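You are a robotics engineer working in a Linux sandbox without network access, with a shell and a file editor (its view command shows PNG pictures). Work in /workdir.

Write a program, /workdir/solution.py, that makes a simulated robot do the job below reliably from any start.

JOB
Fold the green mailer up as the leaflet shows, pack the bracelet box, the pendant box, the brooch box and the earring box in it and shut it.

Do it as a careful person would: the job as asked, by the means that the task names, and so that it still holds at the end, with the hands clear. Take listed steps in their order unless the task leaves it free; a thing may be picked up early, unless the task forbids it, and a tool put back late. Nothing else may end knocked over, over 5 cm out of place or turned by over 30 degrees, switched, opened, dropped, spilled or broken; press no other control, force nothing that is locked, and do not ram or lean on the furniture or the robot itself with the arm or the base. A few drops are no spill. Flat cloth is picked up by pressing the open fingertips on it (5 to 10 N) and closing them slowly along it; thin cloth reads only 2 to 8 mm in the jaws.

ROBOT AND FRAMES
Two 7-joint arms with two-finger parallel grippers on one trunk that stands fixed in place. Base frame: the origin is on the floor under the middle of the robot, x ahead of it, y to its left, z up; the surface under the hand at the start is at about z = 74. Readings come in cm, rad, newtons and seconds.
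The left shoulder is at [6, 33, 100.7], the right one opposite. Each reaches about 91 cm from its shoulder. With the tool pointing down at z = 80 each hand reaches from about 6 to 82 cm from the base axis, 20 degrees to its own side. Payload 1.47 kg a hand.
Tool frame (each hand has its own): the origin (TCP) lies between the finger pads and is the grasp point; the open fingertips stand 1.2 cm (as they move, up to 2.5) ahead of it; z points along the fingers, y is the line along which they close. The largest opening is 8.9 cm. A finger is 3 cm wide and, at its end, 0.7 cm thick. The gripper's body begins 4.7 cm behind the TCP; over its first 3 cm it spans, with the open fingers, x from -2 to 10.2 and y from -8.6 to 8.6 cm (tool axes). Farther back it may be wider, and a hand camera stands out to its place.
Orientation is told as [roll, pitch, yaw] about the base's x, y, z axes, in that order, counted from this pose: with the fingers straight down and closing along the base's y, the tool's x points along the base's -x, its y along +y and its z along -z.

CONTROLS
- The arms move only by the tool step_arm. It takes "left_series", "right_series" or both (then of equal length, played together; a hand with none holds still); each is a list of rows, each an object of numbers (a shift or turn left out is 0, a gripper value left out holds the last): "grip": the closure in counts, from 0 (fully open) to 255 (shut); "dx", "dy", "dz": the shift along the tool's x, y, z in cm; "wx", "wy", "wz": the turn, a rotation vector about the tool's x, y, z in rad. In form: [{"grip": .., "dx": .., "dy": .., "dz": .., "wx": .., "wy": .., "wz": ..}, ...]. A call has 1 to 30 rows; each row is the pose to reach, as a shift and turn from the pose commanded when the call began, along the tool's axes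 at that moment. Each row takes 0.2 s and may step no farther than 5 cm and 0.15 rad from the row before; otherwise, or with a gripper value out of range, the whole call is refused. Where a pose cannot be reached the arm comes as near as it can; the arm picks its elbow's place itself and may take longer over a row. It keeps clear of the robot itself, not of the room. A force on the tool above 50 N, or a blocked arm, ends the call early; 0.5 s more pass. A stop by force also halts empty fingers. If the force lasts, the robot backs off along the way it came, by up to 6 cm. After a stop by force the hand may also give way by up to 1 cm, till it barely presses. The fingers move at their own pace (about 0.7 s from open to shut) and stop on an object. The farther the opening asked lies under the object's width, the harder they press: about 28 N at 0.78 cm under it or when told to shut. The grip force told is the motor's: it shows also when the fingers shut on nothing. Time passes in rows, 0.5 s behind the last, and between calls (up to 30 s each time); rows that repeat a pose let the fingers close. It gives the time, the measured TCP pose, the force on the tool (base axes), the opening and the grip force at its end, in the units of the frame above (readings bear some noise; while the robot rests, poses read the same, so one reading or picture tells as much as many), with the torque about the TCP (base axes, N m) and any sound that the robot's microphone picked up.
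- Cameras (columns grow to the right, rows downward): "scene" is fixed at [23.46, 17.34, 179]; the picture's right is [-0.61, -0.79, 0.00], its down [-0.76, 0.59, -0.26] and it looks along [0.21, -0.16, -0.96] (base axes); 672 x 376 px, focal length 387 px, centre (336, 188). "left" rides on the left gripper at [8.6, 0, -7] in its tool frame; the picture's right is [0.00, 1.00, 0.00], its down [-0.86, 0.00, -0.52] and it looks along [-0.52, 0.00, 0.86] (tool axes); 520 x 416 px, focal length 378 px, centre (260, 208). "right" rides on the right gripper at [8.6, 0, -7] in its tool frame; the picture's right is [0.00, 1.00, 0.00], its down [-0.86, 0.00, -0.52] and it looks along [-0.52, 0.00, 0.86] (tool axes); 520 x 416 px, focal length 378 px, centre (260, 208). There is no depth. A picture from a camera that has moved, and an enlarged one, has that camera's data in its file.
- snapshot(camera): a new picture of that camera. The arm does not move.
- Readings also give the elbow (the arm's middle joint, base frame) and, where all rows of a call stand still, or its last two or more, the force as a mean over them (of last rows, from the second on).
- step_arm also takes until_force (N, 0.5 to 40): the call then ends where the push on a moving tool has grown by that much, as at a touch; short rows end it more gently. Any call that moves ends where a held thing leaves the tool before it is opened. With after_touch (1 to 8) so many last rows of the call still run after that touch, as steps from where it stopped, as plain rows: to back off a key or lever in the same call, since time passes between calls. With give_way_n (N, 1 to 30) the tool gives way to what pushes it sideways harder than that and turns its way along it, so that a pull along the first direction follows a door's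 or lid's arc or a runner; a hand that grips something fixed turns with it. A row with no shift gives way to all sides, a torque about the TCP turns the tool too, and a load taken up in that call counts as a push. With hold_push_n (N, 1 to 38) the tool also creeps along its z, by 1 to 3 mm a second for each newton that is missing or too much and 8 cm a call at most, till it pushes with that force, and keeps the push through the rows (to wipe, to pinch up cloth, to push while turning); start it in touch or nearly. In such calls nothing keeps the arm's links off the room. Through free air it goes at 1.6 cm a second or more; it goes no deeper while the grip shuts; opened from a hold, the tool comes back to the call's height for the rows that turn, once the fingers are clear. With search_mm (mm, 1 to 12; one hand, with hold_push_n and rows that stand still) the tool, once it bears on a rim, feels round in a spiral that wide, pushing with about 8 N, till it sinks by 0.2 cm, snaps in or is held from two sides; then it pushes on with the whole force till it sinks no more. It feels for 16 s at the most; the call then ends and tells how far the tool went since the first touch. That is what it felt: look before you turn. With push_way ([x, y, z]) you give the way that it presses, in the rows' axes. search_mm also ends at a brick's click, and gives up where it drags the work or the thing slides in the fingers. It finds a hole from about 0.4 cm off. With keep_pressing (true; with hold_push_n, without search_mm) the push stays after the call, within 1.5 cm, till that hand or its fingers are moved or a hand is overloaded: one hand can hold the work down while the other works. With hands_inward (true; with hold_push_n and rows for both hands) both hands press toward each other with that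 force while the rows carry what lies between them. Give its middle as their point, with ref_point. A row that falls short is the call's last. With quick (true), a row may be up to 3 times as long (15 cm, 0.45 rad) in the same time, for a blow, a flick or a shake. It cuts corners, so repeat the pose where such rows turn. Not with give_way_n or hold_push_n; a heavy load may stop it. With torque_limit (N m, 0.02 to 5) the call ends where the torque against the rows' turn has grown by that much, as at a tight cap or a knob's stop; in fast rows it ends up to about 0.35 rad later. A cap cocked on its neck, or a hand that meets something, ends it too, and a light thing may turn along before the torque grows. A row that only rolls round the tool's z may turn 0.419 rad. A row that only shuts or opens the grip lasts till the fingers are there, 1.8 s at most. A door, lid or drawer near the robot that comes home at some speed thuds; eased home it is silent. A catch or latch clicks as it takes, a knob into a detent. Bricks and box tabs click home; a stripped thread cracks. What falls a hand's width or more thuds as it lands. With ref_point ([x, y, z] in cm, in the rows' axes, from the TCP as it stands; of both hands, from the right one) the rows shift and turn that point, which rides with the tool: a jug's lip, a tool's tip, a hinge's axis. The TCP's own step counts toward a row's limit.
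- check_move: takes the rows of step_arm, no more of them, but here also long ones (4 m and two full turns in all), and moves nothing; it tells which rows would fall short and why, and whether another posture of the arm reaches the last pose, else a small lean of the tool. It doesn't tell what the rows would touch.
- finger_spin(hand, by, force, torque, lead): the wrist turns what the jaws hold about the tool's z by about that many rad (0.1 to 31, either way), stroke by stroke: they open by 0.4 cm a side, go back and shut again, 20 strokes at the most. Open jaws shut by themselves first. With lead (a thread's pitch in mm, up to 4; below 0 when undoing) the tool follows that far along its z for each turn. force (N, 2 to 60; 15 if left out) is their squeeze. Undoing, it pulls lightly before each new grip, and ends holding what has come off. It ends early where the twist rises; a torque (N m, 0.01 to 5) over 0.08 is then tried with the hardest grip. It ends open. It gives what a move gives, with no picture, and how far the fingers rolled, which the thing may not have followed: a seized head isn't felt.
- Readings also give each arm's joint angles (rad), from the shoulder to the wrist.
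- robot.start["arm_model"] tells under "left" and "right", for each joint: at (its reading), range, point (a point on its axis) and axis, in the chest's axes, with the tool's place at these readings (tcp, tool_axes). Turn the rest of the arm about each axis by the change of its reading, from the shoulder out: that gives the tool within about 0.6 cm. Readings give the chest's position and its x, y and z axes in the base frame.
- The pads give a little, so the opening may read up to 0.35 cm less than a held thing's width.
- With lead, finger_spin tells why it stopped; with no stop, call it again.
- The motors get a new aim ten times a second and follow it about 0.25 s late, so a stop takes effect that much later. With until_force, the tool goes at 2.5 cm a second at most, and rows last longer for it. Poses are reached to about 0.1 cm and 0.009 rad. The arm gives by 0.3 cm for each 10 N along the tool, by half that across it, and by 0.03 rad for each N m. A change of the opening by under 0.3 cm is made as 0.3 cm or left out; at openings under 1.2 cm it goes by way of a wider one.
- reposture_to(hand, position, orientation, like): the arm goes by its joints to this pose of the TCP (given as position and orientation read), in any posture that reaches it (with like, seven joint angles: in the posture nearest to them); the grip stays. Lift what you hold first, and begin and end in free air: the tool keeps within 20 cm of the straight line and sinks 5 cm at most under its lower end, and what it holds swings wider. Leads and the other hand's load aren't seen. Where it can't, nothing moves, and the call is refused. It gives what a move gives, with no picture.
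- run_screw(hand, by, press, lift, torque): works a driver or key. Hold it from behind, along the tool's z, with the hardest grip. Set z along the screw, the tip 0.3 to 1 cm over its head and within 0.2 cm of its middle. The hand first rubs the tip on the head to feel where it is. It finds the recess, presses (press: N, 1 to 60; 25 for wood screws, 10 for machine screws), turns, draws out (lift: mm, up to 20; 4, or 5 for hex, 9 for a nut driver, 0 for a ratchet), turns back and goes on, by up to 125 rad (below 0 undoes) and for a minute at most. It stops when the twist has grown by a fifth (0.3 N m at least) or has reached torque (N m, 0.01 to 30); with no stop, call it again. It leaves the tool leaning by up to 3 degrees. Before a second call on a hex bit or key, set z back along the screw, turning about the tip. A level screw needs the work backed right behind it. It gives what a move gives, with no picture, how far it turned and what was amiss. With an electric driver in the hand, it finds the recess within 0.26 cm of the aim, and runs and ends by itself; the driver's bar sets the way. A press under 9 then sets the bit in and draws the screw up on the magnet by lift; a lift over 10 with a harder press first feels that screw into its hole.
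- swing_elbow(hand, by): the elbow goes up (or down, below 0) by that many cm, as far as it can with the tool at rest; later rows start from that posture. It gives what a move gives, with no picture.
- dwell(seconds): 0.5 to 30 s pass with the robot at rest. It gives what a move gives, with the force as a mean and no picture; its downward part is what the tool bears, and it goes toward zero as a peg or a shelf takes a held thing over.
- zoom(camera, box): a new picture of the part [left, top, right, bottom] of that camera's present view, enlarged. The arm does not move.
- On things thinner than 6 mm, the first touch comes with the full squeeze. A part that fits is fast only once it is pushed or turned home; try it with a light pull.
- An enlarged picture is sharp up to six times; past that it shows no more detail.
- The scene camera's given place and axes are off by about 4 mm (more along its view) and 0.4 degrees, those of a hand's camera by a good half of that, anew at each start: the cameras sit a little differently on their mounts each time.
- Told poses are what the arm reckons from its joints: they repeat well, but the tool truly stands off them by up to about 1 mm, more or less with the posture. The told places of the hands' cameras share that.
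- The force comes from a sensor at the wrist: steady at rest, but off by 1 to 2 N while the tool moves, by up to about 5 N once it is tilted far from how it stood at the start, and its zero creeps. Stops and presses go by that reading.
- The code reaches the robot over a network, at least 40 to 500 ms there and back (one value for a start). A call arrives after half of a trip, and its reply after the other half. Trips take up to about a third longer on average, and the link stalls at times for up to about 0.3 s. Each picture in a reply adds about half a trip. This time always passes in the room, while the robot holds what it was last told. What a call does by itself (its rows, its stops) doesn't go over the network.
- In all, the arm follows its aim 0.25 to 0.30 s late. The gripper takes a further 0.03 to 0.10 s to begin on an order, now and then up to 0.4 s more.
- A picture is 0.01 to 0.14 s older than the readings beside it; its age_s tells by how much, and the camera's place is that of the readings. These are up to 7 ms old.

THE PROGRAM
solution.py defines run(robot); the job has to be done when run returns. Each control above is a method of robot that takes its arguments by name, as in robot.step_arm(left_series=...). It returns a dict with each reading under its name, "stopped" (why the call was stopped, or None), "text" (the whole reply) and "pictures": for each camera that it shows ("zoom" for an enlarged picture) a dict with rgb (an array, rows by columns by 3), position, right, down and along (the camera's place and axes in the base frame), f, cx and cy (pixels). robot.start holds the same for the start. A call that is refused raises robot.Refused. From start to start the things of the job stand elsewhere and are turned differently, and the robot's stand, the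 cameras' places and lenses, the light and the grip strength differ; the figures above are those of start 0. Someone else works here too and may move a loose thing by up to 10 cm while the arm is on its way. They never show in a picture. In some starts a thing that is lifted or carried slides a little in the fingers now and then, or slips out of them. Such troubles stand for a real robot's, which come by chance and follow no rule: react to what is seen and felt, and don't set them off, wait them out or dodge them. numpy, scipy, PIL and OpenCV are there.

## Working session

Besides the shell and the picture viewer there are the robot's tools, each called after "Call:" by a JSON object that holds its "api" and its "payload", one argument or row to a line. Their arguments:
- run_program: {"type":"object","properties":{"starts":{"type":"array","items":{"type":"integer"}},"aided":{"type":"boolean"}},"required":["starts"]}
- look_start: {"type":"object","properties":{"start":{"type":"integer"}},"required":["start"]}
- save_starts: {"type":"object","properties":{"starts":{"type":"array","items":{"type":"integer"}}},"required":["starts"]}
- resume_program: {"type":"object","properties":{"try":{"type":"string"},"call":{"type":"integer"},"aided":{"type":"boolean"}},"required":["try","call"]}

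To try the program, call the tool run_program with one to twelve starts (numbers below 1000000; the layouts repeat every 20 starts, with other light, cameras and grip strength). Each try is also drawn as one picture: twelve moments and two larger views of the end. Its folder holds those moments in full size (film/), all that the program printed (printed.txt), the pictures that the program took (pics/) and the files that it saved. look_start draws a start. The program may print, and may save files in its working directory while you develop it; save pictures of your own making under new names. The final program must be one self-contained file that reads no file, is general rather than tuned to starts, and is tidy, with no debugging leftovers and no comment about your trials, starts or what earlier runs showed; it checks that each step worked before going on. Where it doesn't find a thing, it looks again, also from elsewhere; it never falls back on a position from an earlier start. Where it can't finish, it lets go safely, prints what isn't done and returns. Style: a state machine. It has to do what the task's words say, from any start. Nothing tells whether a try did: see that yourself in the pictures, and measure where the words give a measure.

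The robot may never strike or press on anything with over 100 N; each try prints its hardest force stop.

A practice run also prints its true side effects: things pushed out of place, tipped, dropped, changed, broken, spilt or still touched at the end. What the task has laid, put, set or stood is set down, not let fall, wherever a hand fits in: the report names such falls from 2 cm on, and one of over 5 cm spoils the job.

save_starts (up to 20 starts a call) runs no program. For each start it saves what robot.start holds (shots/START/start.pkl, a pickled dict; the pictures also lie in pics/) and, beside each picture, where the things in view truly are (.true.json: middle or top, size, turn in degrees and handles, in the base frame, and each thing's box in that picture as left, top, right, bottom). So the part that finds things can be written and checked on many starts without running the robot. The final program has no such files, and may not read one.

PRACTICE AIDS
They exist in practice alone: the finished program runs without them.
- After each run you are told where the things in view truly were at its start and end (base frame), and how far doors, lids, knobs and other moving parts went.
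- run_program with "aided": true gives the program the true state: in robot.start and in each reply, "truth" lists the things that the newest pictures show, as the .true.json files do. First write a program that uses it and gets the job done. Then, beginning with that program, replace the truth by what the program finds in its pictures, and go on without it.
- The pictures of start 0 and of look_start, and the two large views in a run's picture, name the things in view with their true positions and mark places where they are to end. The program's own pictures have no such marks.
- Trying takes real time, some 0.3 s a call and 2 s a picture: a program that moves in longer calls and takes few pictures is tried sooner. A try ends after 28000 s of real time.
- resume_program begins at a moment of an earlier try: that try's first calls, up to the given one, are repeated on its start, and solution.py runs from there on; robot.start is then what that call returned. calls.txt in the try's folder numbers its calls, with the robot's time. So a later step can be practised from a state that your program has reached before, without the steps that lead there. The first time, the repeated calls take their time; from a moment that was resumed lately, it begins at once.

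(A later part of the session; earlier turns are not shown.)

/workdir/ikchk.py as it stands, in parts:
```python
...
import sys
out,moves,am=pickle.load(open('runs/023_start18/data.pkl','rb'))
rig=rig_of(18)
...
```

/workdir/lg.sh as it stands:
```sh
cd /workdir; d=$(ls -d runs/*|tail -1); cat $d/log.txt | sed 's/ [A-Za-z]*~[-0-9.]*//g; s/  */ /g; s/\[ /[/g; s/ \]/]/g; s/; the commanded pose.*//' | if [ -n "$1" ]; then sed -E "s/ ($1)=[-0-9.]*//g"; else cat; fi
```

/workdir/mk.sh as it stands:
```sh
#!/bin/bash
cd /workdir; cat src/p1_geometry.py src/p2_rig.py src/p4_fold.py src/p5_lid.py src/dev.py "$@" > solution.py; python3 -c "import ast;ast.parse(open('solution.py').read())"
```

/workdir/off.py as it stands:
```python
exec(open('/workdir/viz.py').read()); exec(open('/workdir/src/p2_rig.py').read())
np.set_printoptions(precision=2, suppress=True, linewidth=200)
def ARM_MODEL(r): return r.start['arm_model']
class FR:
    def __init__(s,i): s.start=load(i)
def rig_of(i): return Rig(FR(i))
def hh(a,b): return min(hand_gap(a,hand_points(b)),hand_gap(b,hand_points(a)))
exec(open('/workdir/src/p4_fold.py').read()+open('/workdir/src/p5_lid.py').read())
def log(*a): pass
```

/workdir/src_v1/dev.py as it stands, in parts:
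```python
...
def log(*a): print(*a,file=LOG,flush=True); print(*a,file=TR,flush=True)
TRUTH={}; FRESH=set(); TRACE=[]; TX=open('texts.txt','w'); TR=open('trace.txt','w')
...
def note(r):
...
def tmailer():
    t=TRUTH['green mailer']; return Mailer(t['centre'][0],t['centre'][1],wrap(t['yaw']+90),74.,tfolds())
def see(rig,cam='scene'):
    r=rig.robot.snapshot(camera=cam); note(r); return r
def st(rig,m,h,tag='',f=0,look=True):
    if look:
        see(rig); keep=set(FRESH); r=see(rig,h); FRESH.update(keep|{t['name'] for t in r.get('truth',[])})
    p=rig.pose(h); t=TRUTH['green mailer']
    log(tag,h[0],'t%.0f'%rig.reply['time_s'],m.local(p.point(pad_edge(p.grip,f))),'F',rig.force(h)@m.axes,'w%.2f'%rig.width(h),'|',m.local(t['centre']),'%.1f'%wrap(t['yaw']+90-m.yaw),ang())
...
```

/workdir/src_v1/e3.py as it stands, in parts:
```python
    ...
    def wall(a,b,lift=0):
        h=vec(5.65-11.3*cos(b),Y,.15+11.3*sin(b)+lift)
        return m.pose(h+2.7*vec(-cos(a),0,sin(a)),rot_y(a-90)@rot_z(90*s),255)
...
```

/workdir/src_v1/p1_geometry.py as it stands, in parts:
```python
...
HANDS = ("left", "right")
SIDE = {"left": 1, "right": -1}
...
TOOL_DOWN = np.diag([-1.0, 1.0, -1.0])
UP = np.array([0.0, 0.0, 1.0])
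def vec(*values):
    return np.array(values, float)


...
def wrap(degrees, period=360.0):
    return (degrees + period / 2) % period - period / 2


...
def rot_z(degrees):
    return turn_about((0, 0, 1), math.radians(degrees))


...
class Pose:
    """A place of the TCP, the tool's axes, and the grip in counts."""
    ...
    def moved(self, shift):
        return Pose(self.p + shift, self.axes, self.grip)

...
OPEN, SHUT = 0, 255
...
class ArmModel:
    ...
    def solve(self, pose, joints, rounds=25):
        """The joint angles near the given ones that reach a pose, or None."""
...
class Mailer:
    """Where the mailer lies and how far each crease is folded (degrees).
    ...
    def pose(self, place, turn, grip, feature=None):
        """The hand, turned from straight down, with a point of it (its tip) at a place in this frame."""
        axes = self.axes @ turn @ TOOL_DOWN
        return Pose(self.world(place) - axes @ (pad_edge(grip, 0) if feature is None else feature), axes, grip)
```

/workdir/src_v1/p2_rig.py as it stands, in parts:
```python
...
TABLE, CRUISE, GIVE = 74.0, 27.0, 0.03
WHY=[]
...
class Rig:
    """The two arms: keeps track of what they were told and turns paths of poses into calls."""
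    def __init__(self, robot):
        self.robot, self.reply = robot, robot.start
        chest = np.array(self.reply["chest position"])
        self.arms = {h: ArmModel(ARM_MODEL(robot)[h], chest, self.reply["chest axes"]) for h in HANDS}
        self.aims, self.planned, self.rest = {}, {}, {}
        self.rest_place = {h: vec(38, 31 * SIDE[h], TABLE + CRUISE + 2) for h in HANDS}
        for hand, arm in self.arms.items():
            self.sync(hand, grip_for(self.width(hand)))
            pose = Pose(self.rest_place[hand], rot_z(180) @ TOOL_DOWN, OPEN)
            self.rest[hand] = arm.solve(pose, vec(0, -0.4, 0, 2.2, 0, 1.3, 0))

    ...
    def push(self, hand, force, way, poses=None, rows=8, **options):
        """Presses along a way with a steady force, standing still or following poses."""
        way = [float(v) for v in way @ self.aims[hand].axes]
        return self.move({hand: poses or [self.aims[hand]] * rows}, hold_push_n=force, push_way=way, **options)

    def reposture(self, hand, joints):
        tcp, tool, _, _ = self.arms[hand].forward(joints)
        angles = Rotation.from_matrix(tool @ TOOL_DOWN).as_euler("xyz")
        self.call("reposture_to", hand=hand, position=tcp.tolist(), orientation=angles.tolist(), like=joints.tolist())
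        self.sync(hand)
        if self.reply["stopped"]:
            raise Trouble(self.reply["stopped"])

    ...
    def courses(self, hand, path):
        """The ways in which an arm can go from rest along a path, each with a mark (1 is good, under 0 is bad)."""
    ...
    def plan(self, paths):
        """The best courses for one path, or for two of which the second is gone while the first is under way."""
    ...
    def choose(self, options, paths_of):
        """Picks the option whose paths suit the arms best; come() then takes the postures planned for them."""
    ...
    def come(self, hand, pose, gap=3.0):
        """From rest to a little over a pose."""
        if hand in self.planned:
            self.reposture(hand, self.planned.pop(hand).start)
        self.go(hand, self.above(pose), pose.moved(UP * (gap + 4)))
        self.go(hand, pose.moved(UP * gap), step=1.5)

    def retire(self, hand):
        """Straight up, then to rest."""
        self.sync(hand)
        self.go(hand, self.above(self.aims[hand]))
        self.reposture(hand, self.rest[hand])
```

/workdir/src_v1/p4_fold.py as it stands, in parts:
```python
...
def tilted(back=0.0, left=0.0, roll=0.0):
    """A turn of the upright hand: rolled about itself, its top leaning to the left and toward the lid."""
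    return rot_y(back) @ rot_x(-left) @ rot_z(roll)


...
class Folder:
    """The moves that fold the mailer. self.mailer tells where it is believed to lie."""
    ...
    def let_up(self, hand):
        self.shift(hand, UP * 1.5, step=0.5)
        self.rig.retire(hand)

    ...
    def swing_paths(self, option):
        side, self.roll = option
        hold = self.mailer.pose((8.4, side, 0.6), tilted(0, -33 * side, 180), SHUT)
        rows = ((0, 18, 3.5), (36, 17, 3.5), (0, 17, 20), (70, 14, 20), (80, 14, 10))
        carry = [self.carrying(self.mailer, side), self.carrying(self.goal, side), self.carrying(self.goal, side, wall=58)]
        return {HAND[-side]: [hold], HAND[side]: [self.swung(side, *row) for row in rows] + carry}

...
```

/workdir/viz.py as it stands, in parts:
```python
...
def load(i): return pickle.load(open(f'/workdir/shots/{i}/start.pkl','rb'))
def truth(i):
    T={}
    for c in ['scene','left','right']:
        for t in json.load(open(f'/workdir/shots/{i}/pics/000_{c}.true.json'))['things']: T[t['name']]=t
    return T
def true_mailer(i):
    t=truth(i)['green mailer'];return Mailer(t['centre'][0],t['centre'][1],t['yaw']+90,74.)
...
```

View /workdir/v/a.png

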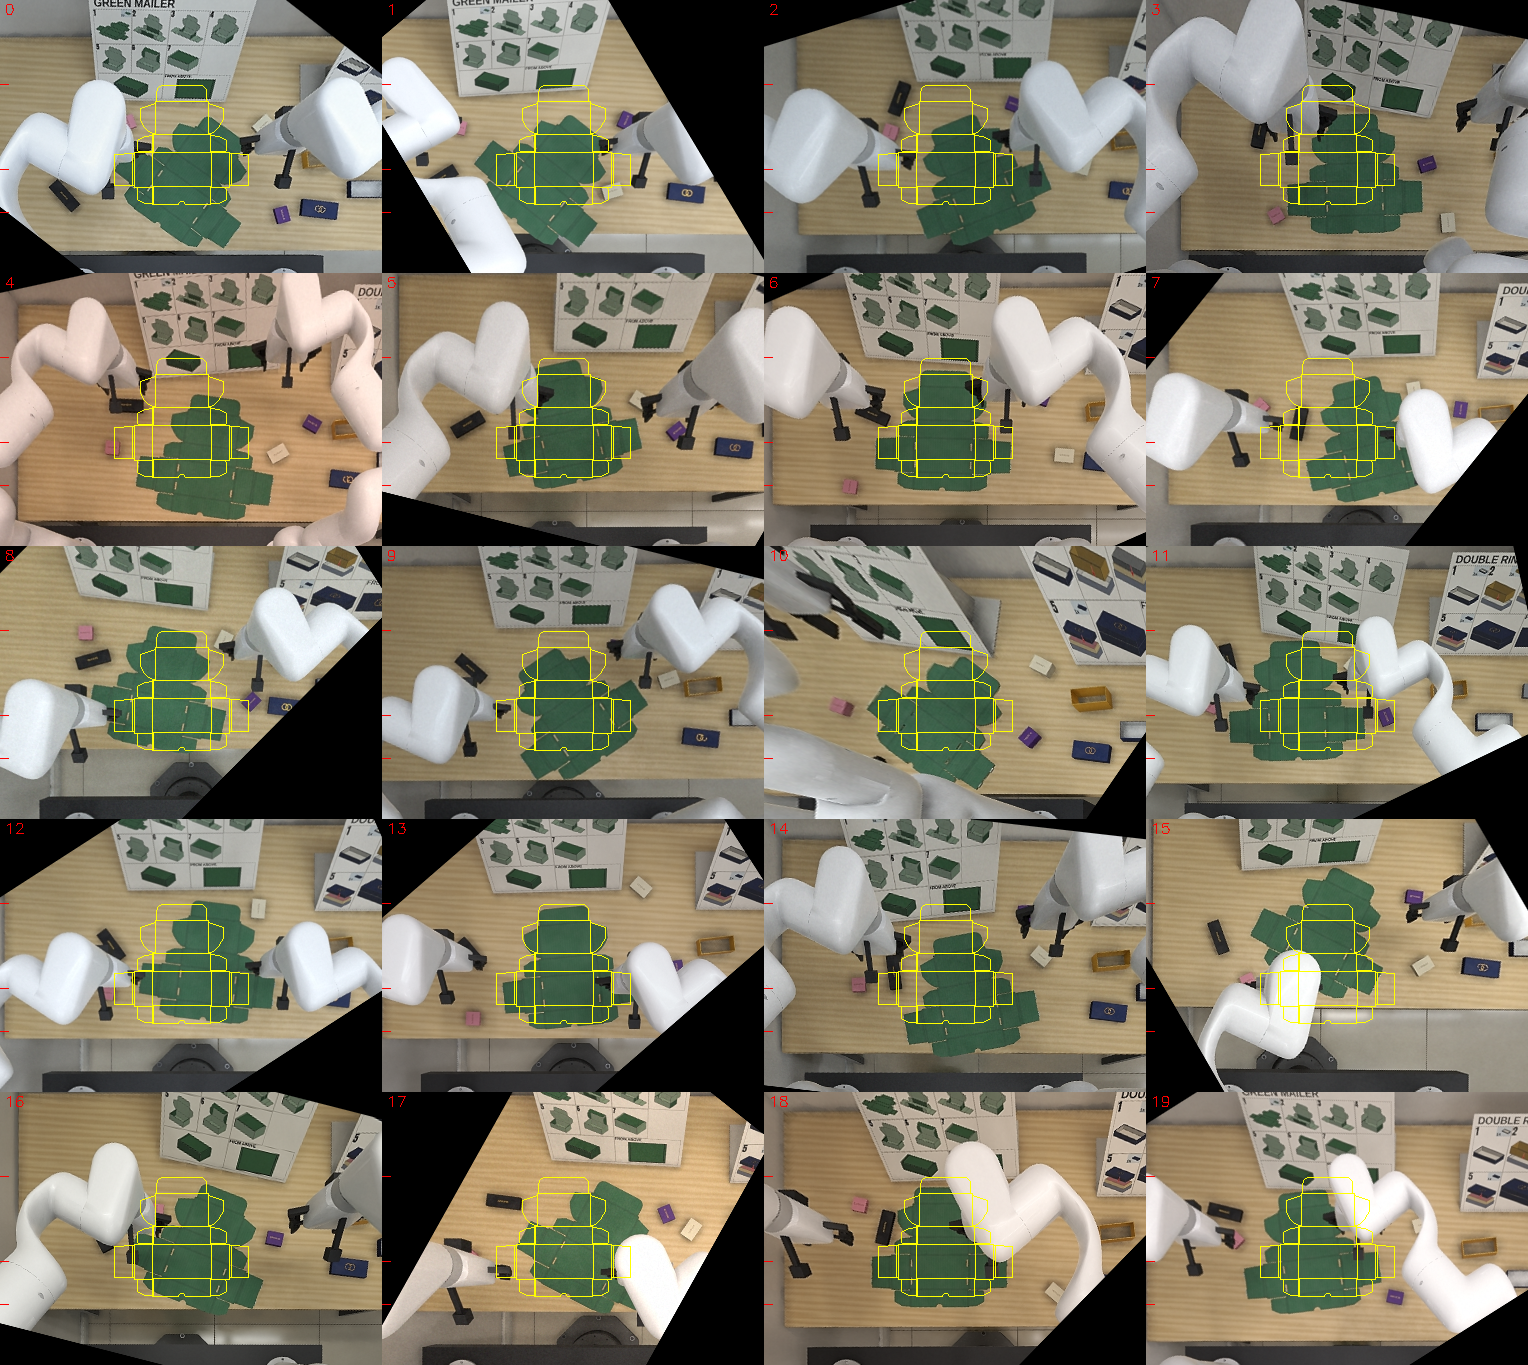

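```bash
cd /workdir
python3 - <<'E'
exec(open('/workdir/viz.py').read())
print([truth(i)['green mailer']['foot_top_z'] for i in range(20)][:20], [load(i)['chest position'] for i in (0,3,7,15)])
print([(load(i)['pictures']['left']['f'],load(i)['pictures']['right']['f'],load(i)['pictures']['scene']['f']) for i in range(0,20,3)])
print([[round(v) for v in load(i)['pictures']['scene']['position']] for i in range(20)])
print([[round(v) for v in load(i)['left_position']+load(i)['right_position']] for i in range(20)])
E
cat > src/e9.py <<'E'
def run(robot):
    note(robot.start); rig=Rig(robot); f=Folder(rig); TRACE.append(f); see(rig); m=f.mailer=tmailer()
    try:
        for h in HANDS: rig.retire(h)
        p=m.pose((0,0,0.3),tilted(0,0,-90),OPEN)
        rig.choose([0],lambda _:{'left':[p]})
        rig.come('left',p,0.6); rig.push('left',8,-UP); st(rig,m,'left','pressed')
        for d in (vec(2,0,0),vec(2,0,0),vec(0,-3,0)):
            a=rig.aims['left']; rig.push('left',8,-UP,[a.moved(d)],step=0.5); st(rig,m,'left','drag')
        a=rig.aims['left']; rig.push('left',8,-UP,[Pose(a.p,rot_z(15)@a.axes,a.grip)],turn=0.04); st(rig,m,'left','turn')
        f.let_up('left')
    except Trouble as t: log('TROUBLE',t)
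E
./mk.sh src/e9.py
```

```text
[[74.0, 74.3], [74.0, 74.3], [74.0, 74.3], [74.0, 74.3], [74.0, 74.3], [74.0, 74.3], [74.0, 74.3], [74.0, 74.3], [74.0, 74.3], [74.0, 74.3], [74.0, 74.3], [74.0, 74.3], [74.0, 74.3], [74.0, 74.3], [74.0, 74.3], [74.0, 74.3], [74.0, 74.3], [74.0, 74.3], [74.0, 74.3], [74.0, 74.3]] [[-0.01, -0.0, 100.69], [0.0, 0.01, 100.69], [0.0, 0.02, 100.69], [-0.0, 0.0, 100.7]]
[(378.5, 378.5, 386.8), (378.5, 378.5, 394.6), (378.5, 378.5, 381.6), (378.5, 378.5, 354.9), (378.5, 378.5, 441.6), (378.5, 378.5, 366.4), (378.5, 378.5, 390.3)]
[[23, 17, 179], [28, 26, 179], [22, -20, 178], [3, -1, 174], [-7, -17, 205], [12, 9, 173], [11, -10, 183], [32, -27, 176], [37, -8, 175], [30, 1, 183], [-11, -99, 152], [5, -4, 203], [32, -9, 179], [32, -9, 183], [7, -1, 173], [37, 26, 177], [16, 1, 173], [33, -28, 179], [19, -29, 176], [6, -24, 207]]
[[41, 22, 108, 44, -15, 103], [50, 40, 101, 45, -9, 99], [39, 7, 108, 43, -26, 107], [39, 7, 108, 45, -37, 99], [49, 12, 99, 54, -30, 101], [44, 14, 100, 41, -21, 103], [42, 19, 106, 44, -15, 106], [45, 10, 101, 41, -29, 104], [42, 19, 101, 58, -20, 97], [41, 21, 104, 57, -18, 98], [41, 22, 108, 44, -15, 101], [40, 23, 105, 45, -11, 100], [44, 14, 99, 47, -26, 97], [48, 24, 99, 42, -19, 102], [44, 16, 99, 49, -25, 100], [42, 20, 107, 61, -20, 97], [45, 11, 98, 44, -31, 104], [38, 9, 108, 38, -27, 108], [42, 19, 105, 41, -20, 108], [40, 23, 105, 44, -15, 105]]
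```

Call:
{"api": "run_program", "payload": {
  "starts": [6],
  "aided": true
}}

```text
start 6: the program ran to its end; ended at 35 s after 26 calls; force stops 0; side effects: none; picture: runs/060_start6/film.png
truly, at the start (base frame, cm): green mailer middle [39.0, 2.3, 74.1], turned -92.0 degrees; bracelet box middle [52.2, 25.2, 74.8], turned -113.0 degrees; green mailer inside top [39.4, 2.3, 74.3], turned -92.0 degrees; pendant box middle [38.7, -37.1, 74.8], turned 85.0 degrees; brooch box middle [57.8, -30.3, 74.8], turned -21.0 degrees; earring box middle [28.7, 32.6, 74.8], turned 171.0 degrees; green mailer left wall top middle [39.5, 18.4, 74.1], turned to 0.0 degrees (shut 90.0, open 0.0); green mailer right wall top middle [38.5, -13.8, 74.1], turned to 0.0 degrees (shut 90.0, open 0.0); green mailer left inner wall middle [39.6, 21.6, 74.1], turned to 0.0 degrees (shut 90.0, open 0.0); green mailer right inner wall middle [38.4, -17.0, 74.1], turned to 0.0 degrees (shut 90.0, open 0.0); green mailer right back ear middle [47.1, -9.9, 74.1], turned to 0.0 degrees (shut 90.0, open 0.0); green mailer left outer wall middle [39.4, 15.1, 74.1], turned to -0.0 degrees (shut 90.0, open 0.0); green mailer right outer wall middle [38.6, -10.5, 74.1], turned to -0.0 degrees (shut 90.0, open 0.0); green mailer left back ear middle [47.9, 14.0, 74.1], turned to 0.0 degrees (shut 90.0, open 0.0); green mailer left front ear middle [30.9, 14.6, 74.1], turned to -0.0 degrees (shut 90.0, open 0.0); green mailer right lid wing middle [55.8, -9.1, 74.1], turned to 0.0 degrees (shut 90.0, open 0.0)
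truly, at the end (base frame, cm): green mailer middle [41.6, 0.3, 74.2], turned -91.0 degrees; bracelet box middle [52.2, 25.2, 74.8], turned -113.0 degrees; green mailer inside top [42.0, 0.3, 74.3], turned -91.0 degrees; pendant box middle [38.7, -37.1, 74.8], turned 85.0 degrees; brooch box middle [57.8, -30.3, 74.8], turned -21.0 degrees; earring box middle [28.7, 32.6, 74.8], turned 171.0 degrees; green mailer left inner wall middle [41.9, 19.6, 74.2], turned to -0.0 degrees (shut 90.0, open 0.0); green mailer right inner wall middle [41.2, -19.0, 74.2], turned to -0.0 degrees (shut 90.0, open 0.0); green mailer left wall top middle [41.8, 16.3, 74.2], turned to 0.0 degrees (shut 90.0, open 0.0); green mailer right wall top middle [41.3, -15.8, 74.2], turned to -0.0 degrees (shut 90.0, open 0.0); ring box lid middle [36.5, -49.5, 74.8], turned -97.0 degrees; green mailer left outer wall middle [41.8, 13.1, 74.2], turned to 0.0 degrees (shut 90.0, open 0.0); green mailer right outer wall middle [41.3, -12.5, 74.2], turned to 0.0 degrees (shut 90.0, open 0.0); green mailer left front ear middle [33.3, 12.4, 74.2], turned to 0.0 degrees (shut 90.0, open 0.0); green mailer right front ear middle [32.9, -11.6, 74.2], turned to 0.0 degrees (shut 90.0, open 0.0); green mailer right back ear middle [49.8, -11.9, 74.2], turned to 0.0 degrees (shut 90.0, open 0.0)
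truly, parts that move: green mailer left wall top turns from 90 (shut) to 0 (open) degrees: 0 at the start, 0 to 0 on the way, 0 at the end; green mailer right wall top turns from 90 (shut) to 0 (open) degrees: 0 at the start, 0 to 0 on the way, -0 at the end; green mailer left inner wall turns from 90 (shut) to 0 (open) degrees: 0 at the start, 0 to 0 on the way, -0 at the end; green mailer right inner wall turns from 90 (shut) to 0 (open) degrees: 0 at the start, 0 to 0 on the way, -0 at the end; green mailer right back ear turns from 90 (shut) to 0 (open) degrees: 0 at the start, 0 to 0 on the way, 0 at the end; green mailer left outer wall turns from 90 (shut) to 0 (open) degrees: -0 at the start, -0 to -0 on the way, 0 at the end; green mailer right outer wall turns from 90 (shut) to 0 (open) degrees: -0 at the start, -0 to -0 on the way, 0 at the end; green mailer left back ear turns from 90 (shut) to 0 (open) degrees: 0 at the start, 0 to 0 on the way, 0 at the end
```

```bash
cd /workdir && ./lg.sh
```

```text
 option 0 1.17
pressed l t19 [0.13 0.04 0.33] F [-1.5 2.95 7.9] w8.93 | [0.1 0. 0.1] 0.0 
drag l t20 [1.92 -0.12 0.31] F [-3.7 -0.03 9.7] w8.97 | [1.41 -0.15 0.1] 0.0 
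drag l t22 [3.87 0.03 0.3] F [-3.87 -0.84 7.] w8.97 | [2.61 -0.11 0.1] 0.0 
drag l t25 [4.28 -2.79 0.33] F [-0.41 3.09 6.8] w8.93 | [2.78 -2.1 0.1] 1.0 
turn l t27 [4.34 -3.01 0.32] F [-0.07 -0.9 7.6] w8.97 | [2.77 -2. 0.1] 1.0 
```

```bash
cd /workdir
cat > t8.py <<'E'
exec(open('/workdir/off.py').read())
rig=rig_of(13); f=Folder(rig)
for h in HANDS: rig.reply[h+'_joint angles']=list(rig.rest[h])
FOOT=[67,69,75,67,64,75,71,73,79,74,67,71,76,75,67,83,72,75,70,68]
for i in range(20):
    f.mailer=m=true_mailer(i); m.yaw=wrap(m.yaw); f.goal=Mailer(min(44,FOOT[i]-31) if i!=15 else 52,0,0,74.)
    marks=[rig.plan(f.swing_paths(o))[0] for o in [(s, r * s) for r in (-1, 1) for s in (1, -1)]]
    print(i,m.origin[:2],round(m.yaw),f.goal.origin[0],np.array(marks),flush=True)
E
time python3 t8.py
```

```text
0 [35.7  1.6] -36 36.0 [ 0.16 -1.79  0.11 -0.68]
1 [36.1  9.5] -38 38.0 [ 0.14  0.08  0.12 -0.73]
2 [ 34.1 -12.5] 22 44.0 [-0.05 -0.67 -0.15 -0.4 ]
3 [35.1 -8.5] 2 36.0 [-0.67  0.18  0.25  0.04]
4 [31.3 -7.6] -8 33.0 [ 0.01  0.07  0.1  -0.01]
5 [42.2 -2.5] 12 44.0 [-0.55 -0.22 -0.52  0.04]
6 [39.   2.3] -2 40.0 [ 0.08  0.13  0.05 -0.16]
7 [ 37.6 -14.8] 13 42.0 [-2.49 -0.62  0.01 -0.05]
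8 [44.8  7.7] -11 44.0 [-0.22 -1.35  0.22 -0.6 ]
9 [39.4 -6.5] 34 43.0 [ 0.05 -0.14 -0.73  0.25]
10 [36.4  3.4] -36 36.0 [ 0.51 -1.31 -0.02 -0.71]
11 [42.   9.4] 2 40.0 [ 0.08 -0.68 -0.07 -0.48]
12 [45.5 -8.3] -7 44.0 [-0.23 -0.23 -0.4  -0.15]
13 [43.3 -3. ] 5 44.0 [-0.23 -0.22 -0.46 -0.  ]
14 [34.7 -9.2] 11 36.0 [-1.32  0.08  0.03  0.26]
15 [56.6  4.3] -26 52.0 [-0.61 -0.94  0.25 -0.01]
16 [40.7 -4.4] -21 41.0 [ 0.05 -0.03  0.26 -0.46]
17 [43.1 -6.3] -27 44.0 [-0.23  0.15  0.26 -0.31]
18 [40.9  2.6] 0 39.0 [ 0.07  0.08 -0.21 -0.23]
19 [39.5  4.3] 7 37.0 [ 0.34  0.07 -0.25 -0.39]
real	0m19.666s
user	0m19.455s
sys	0m0.102s
```

```bash
cd /workdir && cat > t8.py <<'E'
exec(open('/workdir/off.py').read())
rig=rig_of(13); f=Folder(rig)
for h in HANDS: rig.reply[h+'_joint angles']=list(rig.rest[h])
FOOT=[67,69,75,67,64,75,71,73,79,74,67,71,76,75,67,83,72,75,70,68]
NM='limit wall self low behind jump swerve sink trunk'.split()
def best(hand,path):
    WHY.clear(); cs=rig.courses(hand,path)
    if not cs: return 'none'
    i=max(range(len(cs)),key=lambda i:cs[i].mark); return '%.2f %s'%(cs[i].mark,NM[np.argmin(WHY[i])])
for i in (0,1,2,4,5,7,12,13,15,18):
    f.mailer=m=true_mailer(i); m.yaw=wrap(m.yaw); f.goal=Mailer(min(44,FOOT[i]-31) if i!=15 else 52,0,0,74.)
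    print(i,m.origin[:2],round(m.yaw))
    for o in [(s, r * s) for r in (-1, 1) for s in (1, -1)]:
        P=f.swing_paths(o); H,L=P.values()
        print('   ',o,'%.2f'%rig.plan(P)[0],[best(h,p) for h,p in P.items()],'hh %.1f'%min(hh(H[0],p) for p in L[:5]))
E
time python3 t8.py
```

```text
0 [35.7  1.6] -36
    (1, -1) 0.16 ['0.87 jump', '0.07 jump'] hh 3.6
    (-1, 1) -1.79 ['0.97 behind', '-1.72 trunk'] hh 3.6
    (1, 1) 0.11 ['0.87 jump', '0.07 jump'] hh 0.7
    (-1, -1) -0.68 ['0.97 behind', '0.56 trunk'] hh 0.7
1 [36.1  9.5] -38
    (1, -1) 0.14 ['0.97 trunk', '0.04 limit'] hh 3.6
    (-1, 1) 0.08 ['0.97 behind', '-0.02 limit'] hh 3.6
    (1, 1) 0.12 ['0.97 trunk', '0.04 limit'] hh 0.7
    (-1, -1) -0.73 ['0.97 behind', '0.31 trunk'] hh 0.7
2 [ 34.1 -12.5] 22
    (1, -1) -0.05 ['0.98 behind', '-0.14 jump'] hh 3.6
    (-1, 1) -0.67 ['0.96 behind', '-0.69 jump'] hh 3.6
    (1, 1) -0.15 ['0.98 behind', '0.19 trunk'] hh 0.7
    (-1, -1) -0.40 ['0.96 behind', '-0.39 wall'] hh 0.7
4 [31.3 -7.6] -8
    (1, -1) 0.01 ['0.97 behind', '-0.08 limit'] hh 3.6
    (-1, 1) 0.07 ['0.97 trunk', '-0.02 limit'] hh 3.6
    (1, 1) 0.10 ['0.97 behind', '0.85 jump'] hh 0.7
    (-1, -1) -0.01 ['0.97 trunk', '0.79 wall'] hh 0.7
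5 [42.2 -2.5] 12
    (1, -1) -0.55 ['0.97 behind', '-0.59 trunk'] hh 3.6
    (-1, 1) -0.22 ['0.97 behind', '-0.29 trunk'] hh 3.6
    (1, 1) -0.52 ['0.97 behind', '0.94 jump'] hh 0.7
    (-1, -1) 0.04 ['0.97 behind', '0.60 jump'] hh 0.7
7 [ 37.6 -14.8] 13
    (1, -1) -2.49 ['0.98 behind', '-2.35 trunk'] hh 3.6
    (-1, 1) -0.62 ['0.96 trunk', '-0.65 trunk'] hh 3.6
    (1, 1) 0.01 ['0.98 behind', '0.33 trunk'] hh 0.7
    (-1, -1) -0.05 ['0.96 trunk', '0.17 wall'] hh 0.7
12 [45.5 -8.3] -7
    (1, -1) -0.23 ['0.97 behind', '-0.30 trunk'] hh 3.6
    (-1, 1) -0.23 ['0.96 behind', '-0.30 trunk'] hh 3.6
    (1, 1) -0.40 ['0.97 behind', '0.90 jump'] hh 0.7
    (-1, -1) -0.15 ['0.96 behind', '0.61 jump'] hh 0.7
13 [43.3 -3. ] 5
    (1, -1) -0.23 ['0.97 behind', '-0.30 trunk'] hh 3.6
    (-1, 1) -0.22 ['0.97 behind', '-0.29 trunk'] hh 3.6
    (1, 1) -0.46 ['0.97 behind', '0.92 jump'] hh 0.7
    (-1, -1) -0.00 ['0.97 behind', '0.58 jump'] hh 0.7
15 [56.6  4.3] -26
    (1, -1) -0.61 ['0.96 behind', '-0.64 trunk'] hh 3.6
    (-1, 1) -0.94 ['0.94 behind', '-0.94 trunk'] hh 3.6
    (1, 1) 0.25 ['0.96 behind', '0.85 jump'] hh 0.7
    (-1, -1) -0.01 ['0.94 behind', '0.94 jump'] hh 0.7
18 [40.9  2.6] 0
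    (1, -1) 0.07 ['0.97 behind', '-0.02 limit'] hh 3.6
    (-1, 1) 0.08 ['0.97 behind', '-0.02 limit'] hh 3.6
    (1, 1) -0.21 ['0.97 behind', '0.62 jump'] hh 0.7
    (-1, -1) -0.23 ['0.97 behind', '0.89 jump'] hh 0.7
real	0m18.:00s
user	0m18.886s
sys	0m0.094s
```

```bash
cd /workdir && sed -i 's/tilted(0, -33 \* side, 180), SHUT)/tilted(0, -47 * side, 180), SHUT)/' src/p4_fold.py && cat > t8.py <<'E'
exec(open('/workdir/off.py').read())
rig=rig_of(13); f=Folder(rig)
for h in HANDS: rig.reply[h+'_joint angles']=list(rig.rest[h])
FOOT=[67,69,75,67,64,75,71,73,79,74,67,71,76,75,67,83,72,75,70,68]
NM='limit wall self low behind jump swerve sink trunk'.split()
def best(hand,path):
    WHY.clear(); cs=rig.courses(hand,path)
    if not cs: return 'none'
    i=max(range(len(cs)),key=lambda i:cs[i].mark); return '%.2f %s'%(cs[i].mark,NM[np.argmin(WHY[i])])
for i in range(20):
    f.mailer=m=true_mailer(i); m.yaw=wrap(m.yaw); f.goal=Mailer(min(44,FOOT[i]-31) if i!=15 else 52,0,0,74.)
    print(i,m.origin[:2],round(m.yaw),end=' ')
    for o in [(1,1),(-1,-1)]:
        P=f.swing_paths(o); H,L=P.values()
        print('   %.2f'%rig.plan(P)[0],[best(h,p) for h,p in P.items()],end='')
    print()
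E
time python3 t8.py
```

```text
0 [35.7  1.6] -36    0.16 ['0.81 jump', '0.07 jump']   0.21 ['0.96 behind', '0.56 trunk']
1 [36.1  9.5] -38    0.06 ['0.22 jump', '0.04 limit']   0.13 ['0.97 behind', '0.31 trunk']
2 [ 34.1 -12.5] 22    0.30 ['0.97 behind', '0.19 trunk']   -0.51 ['0.76 jump', '-0.39 wall']
3 [35.1 -8.5] 2    0.55 ['0.97 behind', '0.47 trunk']   0.36 ['0.96 behind', '0.62 limit']
4 [31.3 -7.6] -8    0.71 ['0.97 behind', '0.85 jump']   0.31 ['0.96 behind', '0.79 wall']
5 [42.2 -2.5] 12    0.25 ['0.96 behind', '0.94 jump']   0.15 ['0.96 behind', '0.60 jump']
6 [39.   2.3] -2    0.54 ['0.96 behind', '0.41 jump']   0.28 ['0.96 behind', '0.87 jump']
7 [ 37.6 -14.8] 13    0.42 ['0.97 behind', '0.33 trunk']   0.09 ['0.88 jump', '0.17 wall']
8 [44.8  7.7] -11    0.22 ['0.96 behind', '0.16 wall']   0.25 ['0.96 behind', '0.85 trunk']
9 [39.4 -6.5] 34    0.21 ['0.96 behind', '0.59 trunk']   0.16 ['0.85 jump', '0.72 limit']
10 [36.4  3.4] -36    0.39 ['0.74 jump', '0.37 trunk']   0.20 ['0.96 behind', '0.45 trunk']
11 [42.   9.4] 2    0.31 ['0.96 behind', '0.20 wall']   0.18 ['0.97 behind', '0.70 trunk']
12 [45.5 -8.3] -7    0.25 ['0.96 behind', '0.90 jump']   0.45 ['0.96 behind', '0.61 jump']
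13 [43.3 -3. ] 5    0.22 ['0.96 behind', '0.92 jump']   0.33 ['0.96 behind', '0.58 jump']
14 [34.7 -9.2] 11    0.35 ['0.97 behind', '0.23 trunk']   0.40 ['0.95 behind', '0.28 jump']
15 [56.6  4.3] -26    0.81 ['0.95 behind', '0.85 jump']   0.66 ['0.93 behind', '0.94 jump']
16 [40.7 -4.4] -21    0.71 ['0.96 behind', '0.56 jump']   0.34 ['0.96 behind', '0.85 jump']
17 [43.1 -6.3] -27    1.05 ['0.96 behind', '0.87 jump']   0.40 ['0.95 behind', '0.88 jump']
18 [40.9  2.6] 0    0.30 ['0.96 behind', '0.62 jump']   0.27 ['0.96 behind', '0.89 jump']
19 [39.5  4.3] 7    0.22 ['0.96 behind', '0.61 jump']   0.11 ['0.96 behind', '0.81 jump']
real	0m16.919s
user	0m16.875s
sys	0m0.082s
```

```bash
cd /workdir && python3 - <<'E'
s=open('src/p2_rig.py').read()
s=s.replace("vec(38, 31 * SIDE[h], TABLE + CRUISE + 2)","vec(42, 29 * SIDE[h], TABLE + CRUISE + 2)")
s=s.replace("rot_z(180) @ TOOL_DOWN, OPEN)\n            self.rest[hand] = arm.solve(pose, vec(0, -0.4, 0, 2.2, 0, 1.3, 0))","rot_z(-90 * SIDE[hand]) @ TOOL_DOWN, OPEN)\n            self.rest[hand] = arm.solve(pose, vec(0, -0.4, 0, 2.2, 0, 1.3, 1.6))")
open('src/p2_rig.py','w').write(s)
E
python3 - <<'E'
exec(open('/workdir/off.py').read())
rig=rig_of(13); print(rig.rest)
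for h in HANDS:
  s=SIDE[h]
  for p,r in (((44,24*s,108),0),((50,24*s,108),180)):
    pose=Pose(p,rot_z(r)@TOOL_DOWN,0); WHY.clear(); cs=rig.courses(h,[pose]); c=max(cs,key=lambda c:c.mark); print(h,r,round(c.mark,2),c.start)
E
cat > src/e9.py <<'E'
import pickle
def run(robot):
    note(robot.start); rig=Rig(robot); D=[]
    def shot(cam,tag,box=None):
        r=robot.zoom(camera=cam,box=box) if box else robot.snapshot(camera=cam); note(r)
        p=r['pictures']['zoom' if box else cam]
        D.append(dict(tag=tag,cam=cam,pic={k:(np.array(v) if k!='age_s' else v) for k,v in dict(p).items()},reply={k:v for k,v in rig.reply.items() if k.startswith(('left_','right_'))}))
        log(tag,cam,p['rgb'].shape,list(r.keys())[:6],list(r['pictures']),'t',r.get('time_s'))
    for h in HANDS: rig.retire(h)
    for c in ('scene','left','right'): shot(c,'rest')
    shot('scene','zoom',[224,94,448,282])
    for h in HANDS:
        s=SIDE[h]
        for p,r in (((50,24*s,108),180),((44,24*s,108),0)):
            pose=Pose(p,rot_z(r)@TOOL_DOWN,0); rig.reposture(h,max(rig.courses(h,[pose]),key=lambda c:c.mark).start); shot(h,'survey')
        rig.retire(h)
    for n in ('bracelet box','earring box','pendant box','brooch box'):
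        t=TRUTH[n]; h='left' if t['centre'][1]>0 else 'right'
        def pose(a): return Pose((*t['centre'][:2],TABLE+10),rot_z(t['yaw']+a)@TOOL_DOWN,OPEN)
        try: a=rig.choose([0,180,90,270],lambda a:{h:[pose(a)]})
        except Trouble: continue
        rig.come(h,pose(a),0); shot(h,n); rig.retire(h)
    pickle.dump(dict(shots=D,truth=TRUTH),open('data.pkl','wb'))
E
./mk.sh src/e9.py
```

```text
{'left': array([ 0.04, -0.4 ,  0.06,  2.25,  0.02,  1.29,  1.66]), 'right': array([ 0.04, -0.4 ,  0.06,  2.25,  0.02,  1.29,  1.66])}
left 0 0.97 [ 0.75 -0.33 -0.43  2.02 -0.14  1.43 -2.78]
left 180 0.98 [ 0.13 -0.1   0.07  1.83  0.01  1.41  0.2 ]
right 0 0.97 [ 0.75 -0.33 -0.43  2.02 -0.14  1.43 -2.78]
right 180 0.98 [ 0.13 -0.1   0.07  1.83  0.01  1.41  0.2 ]
```

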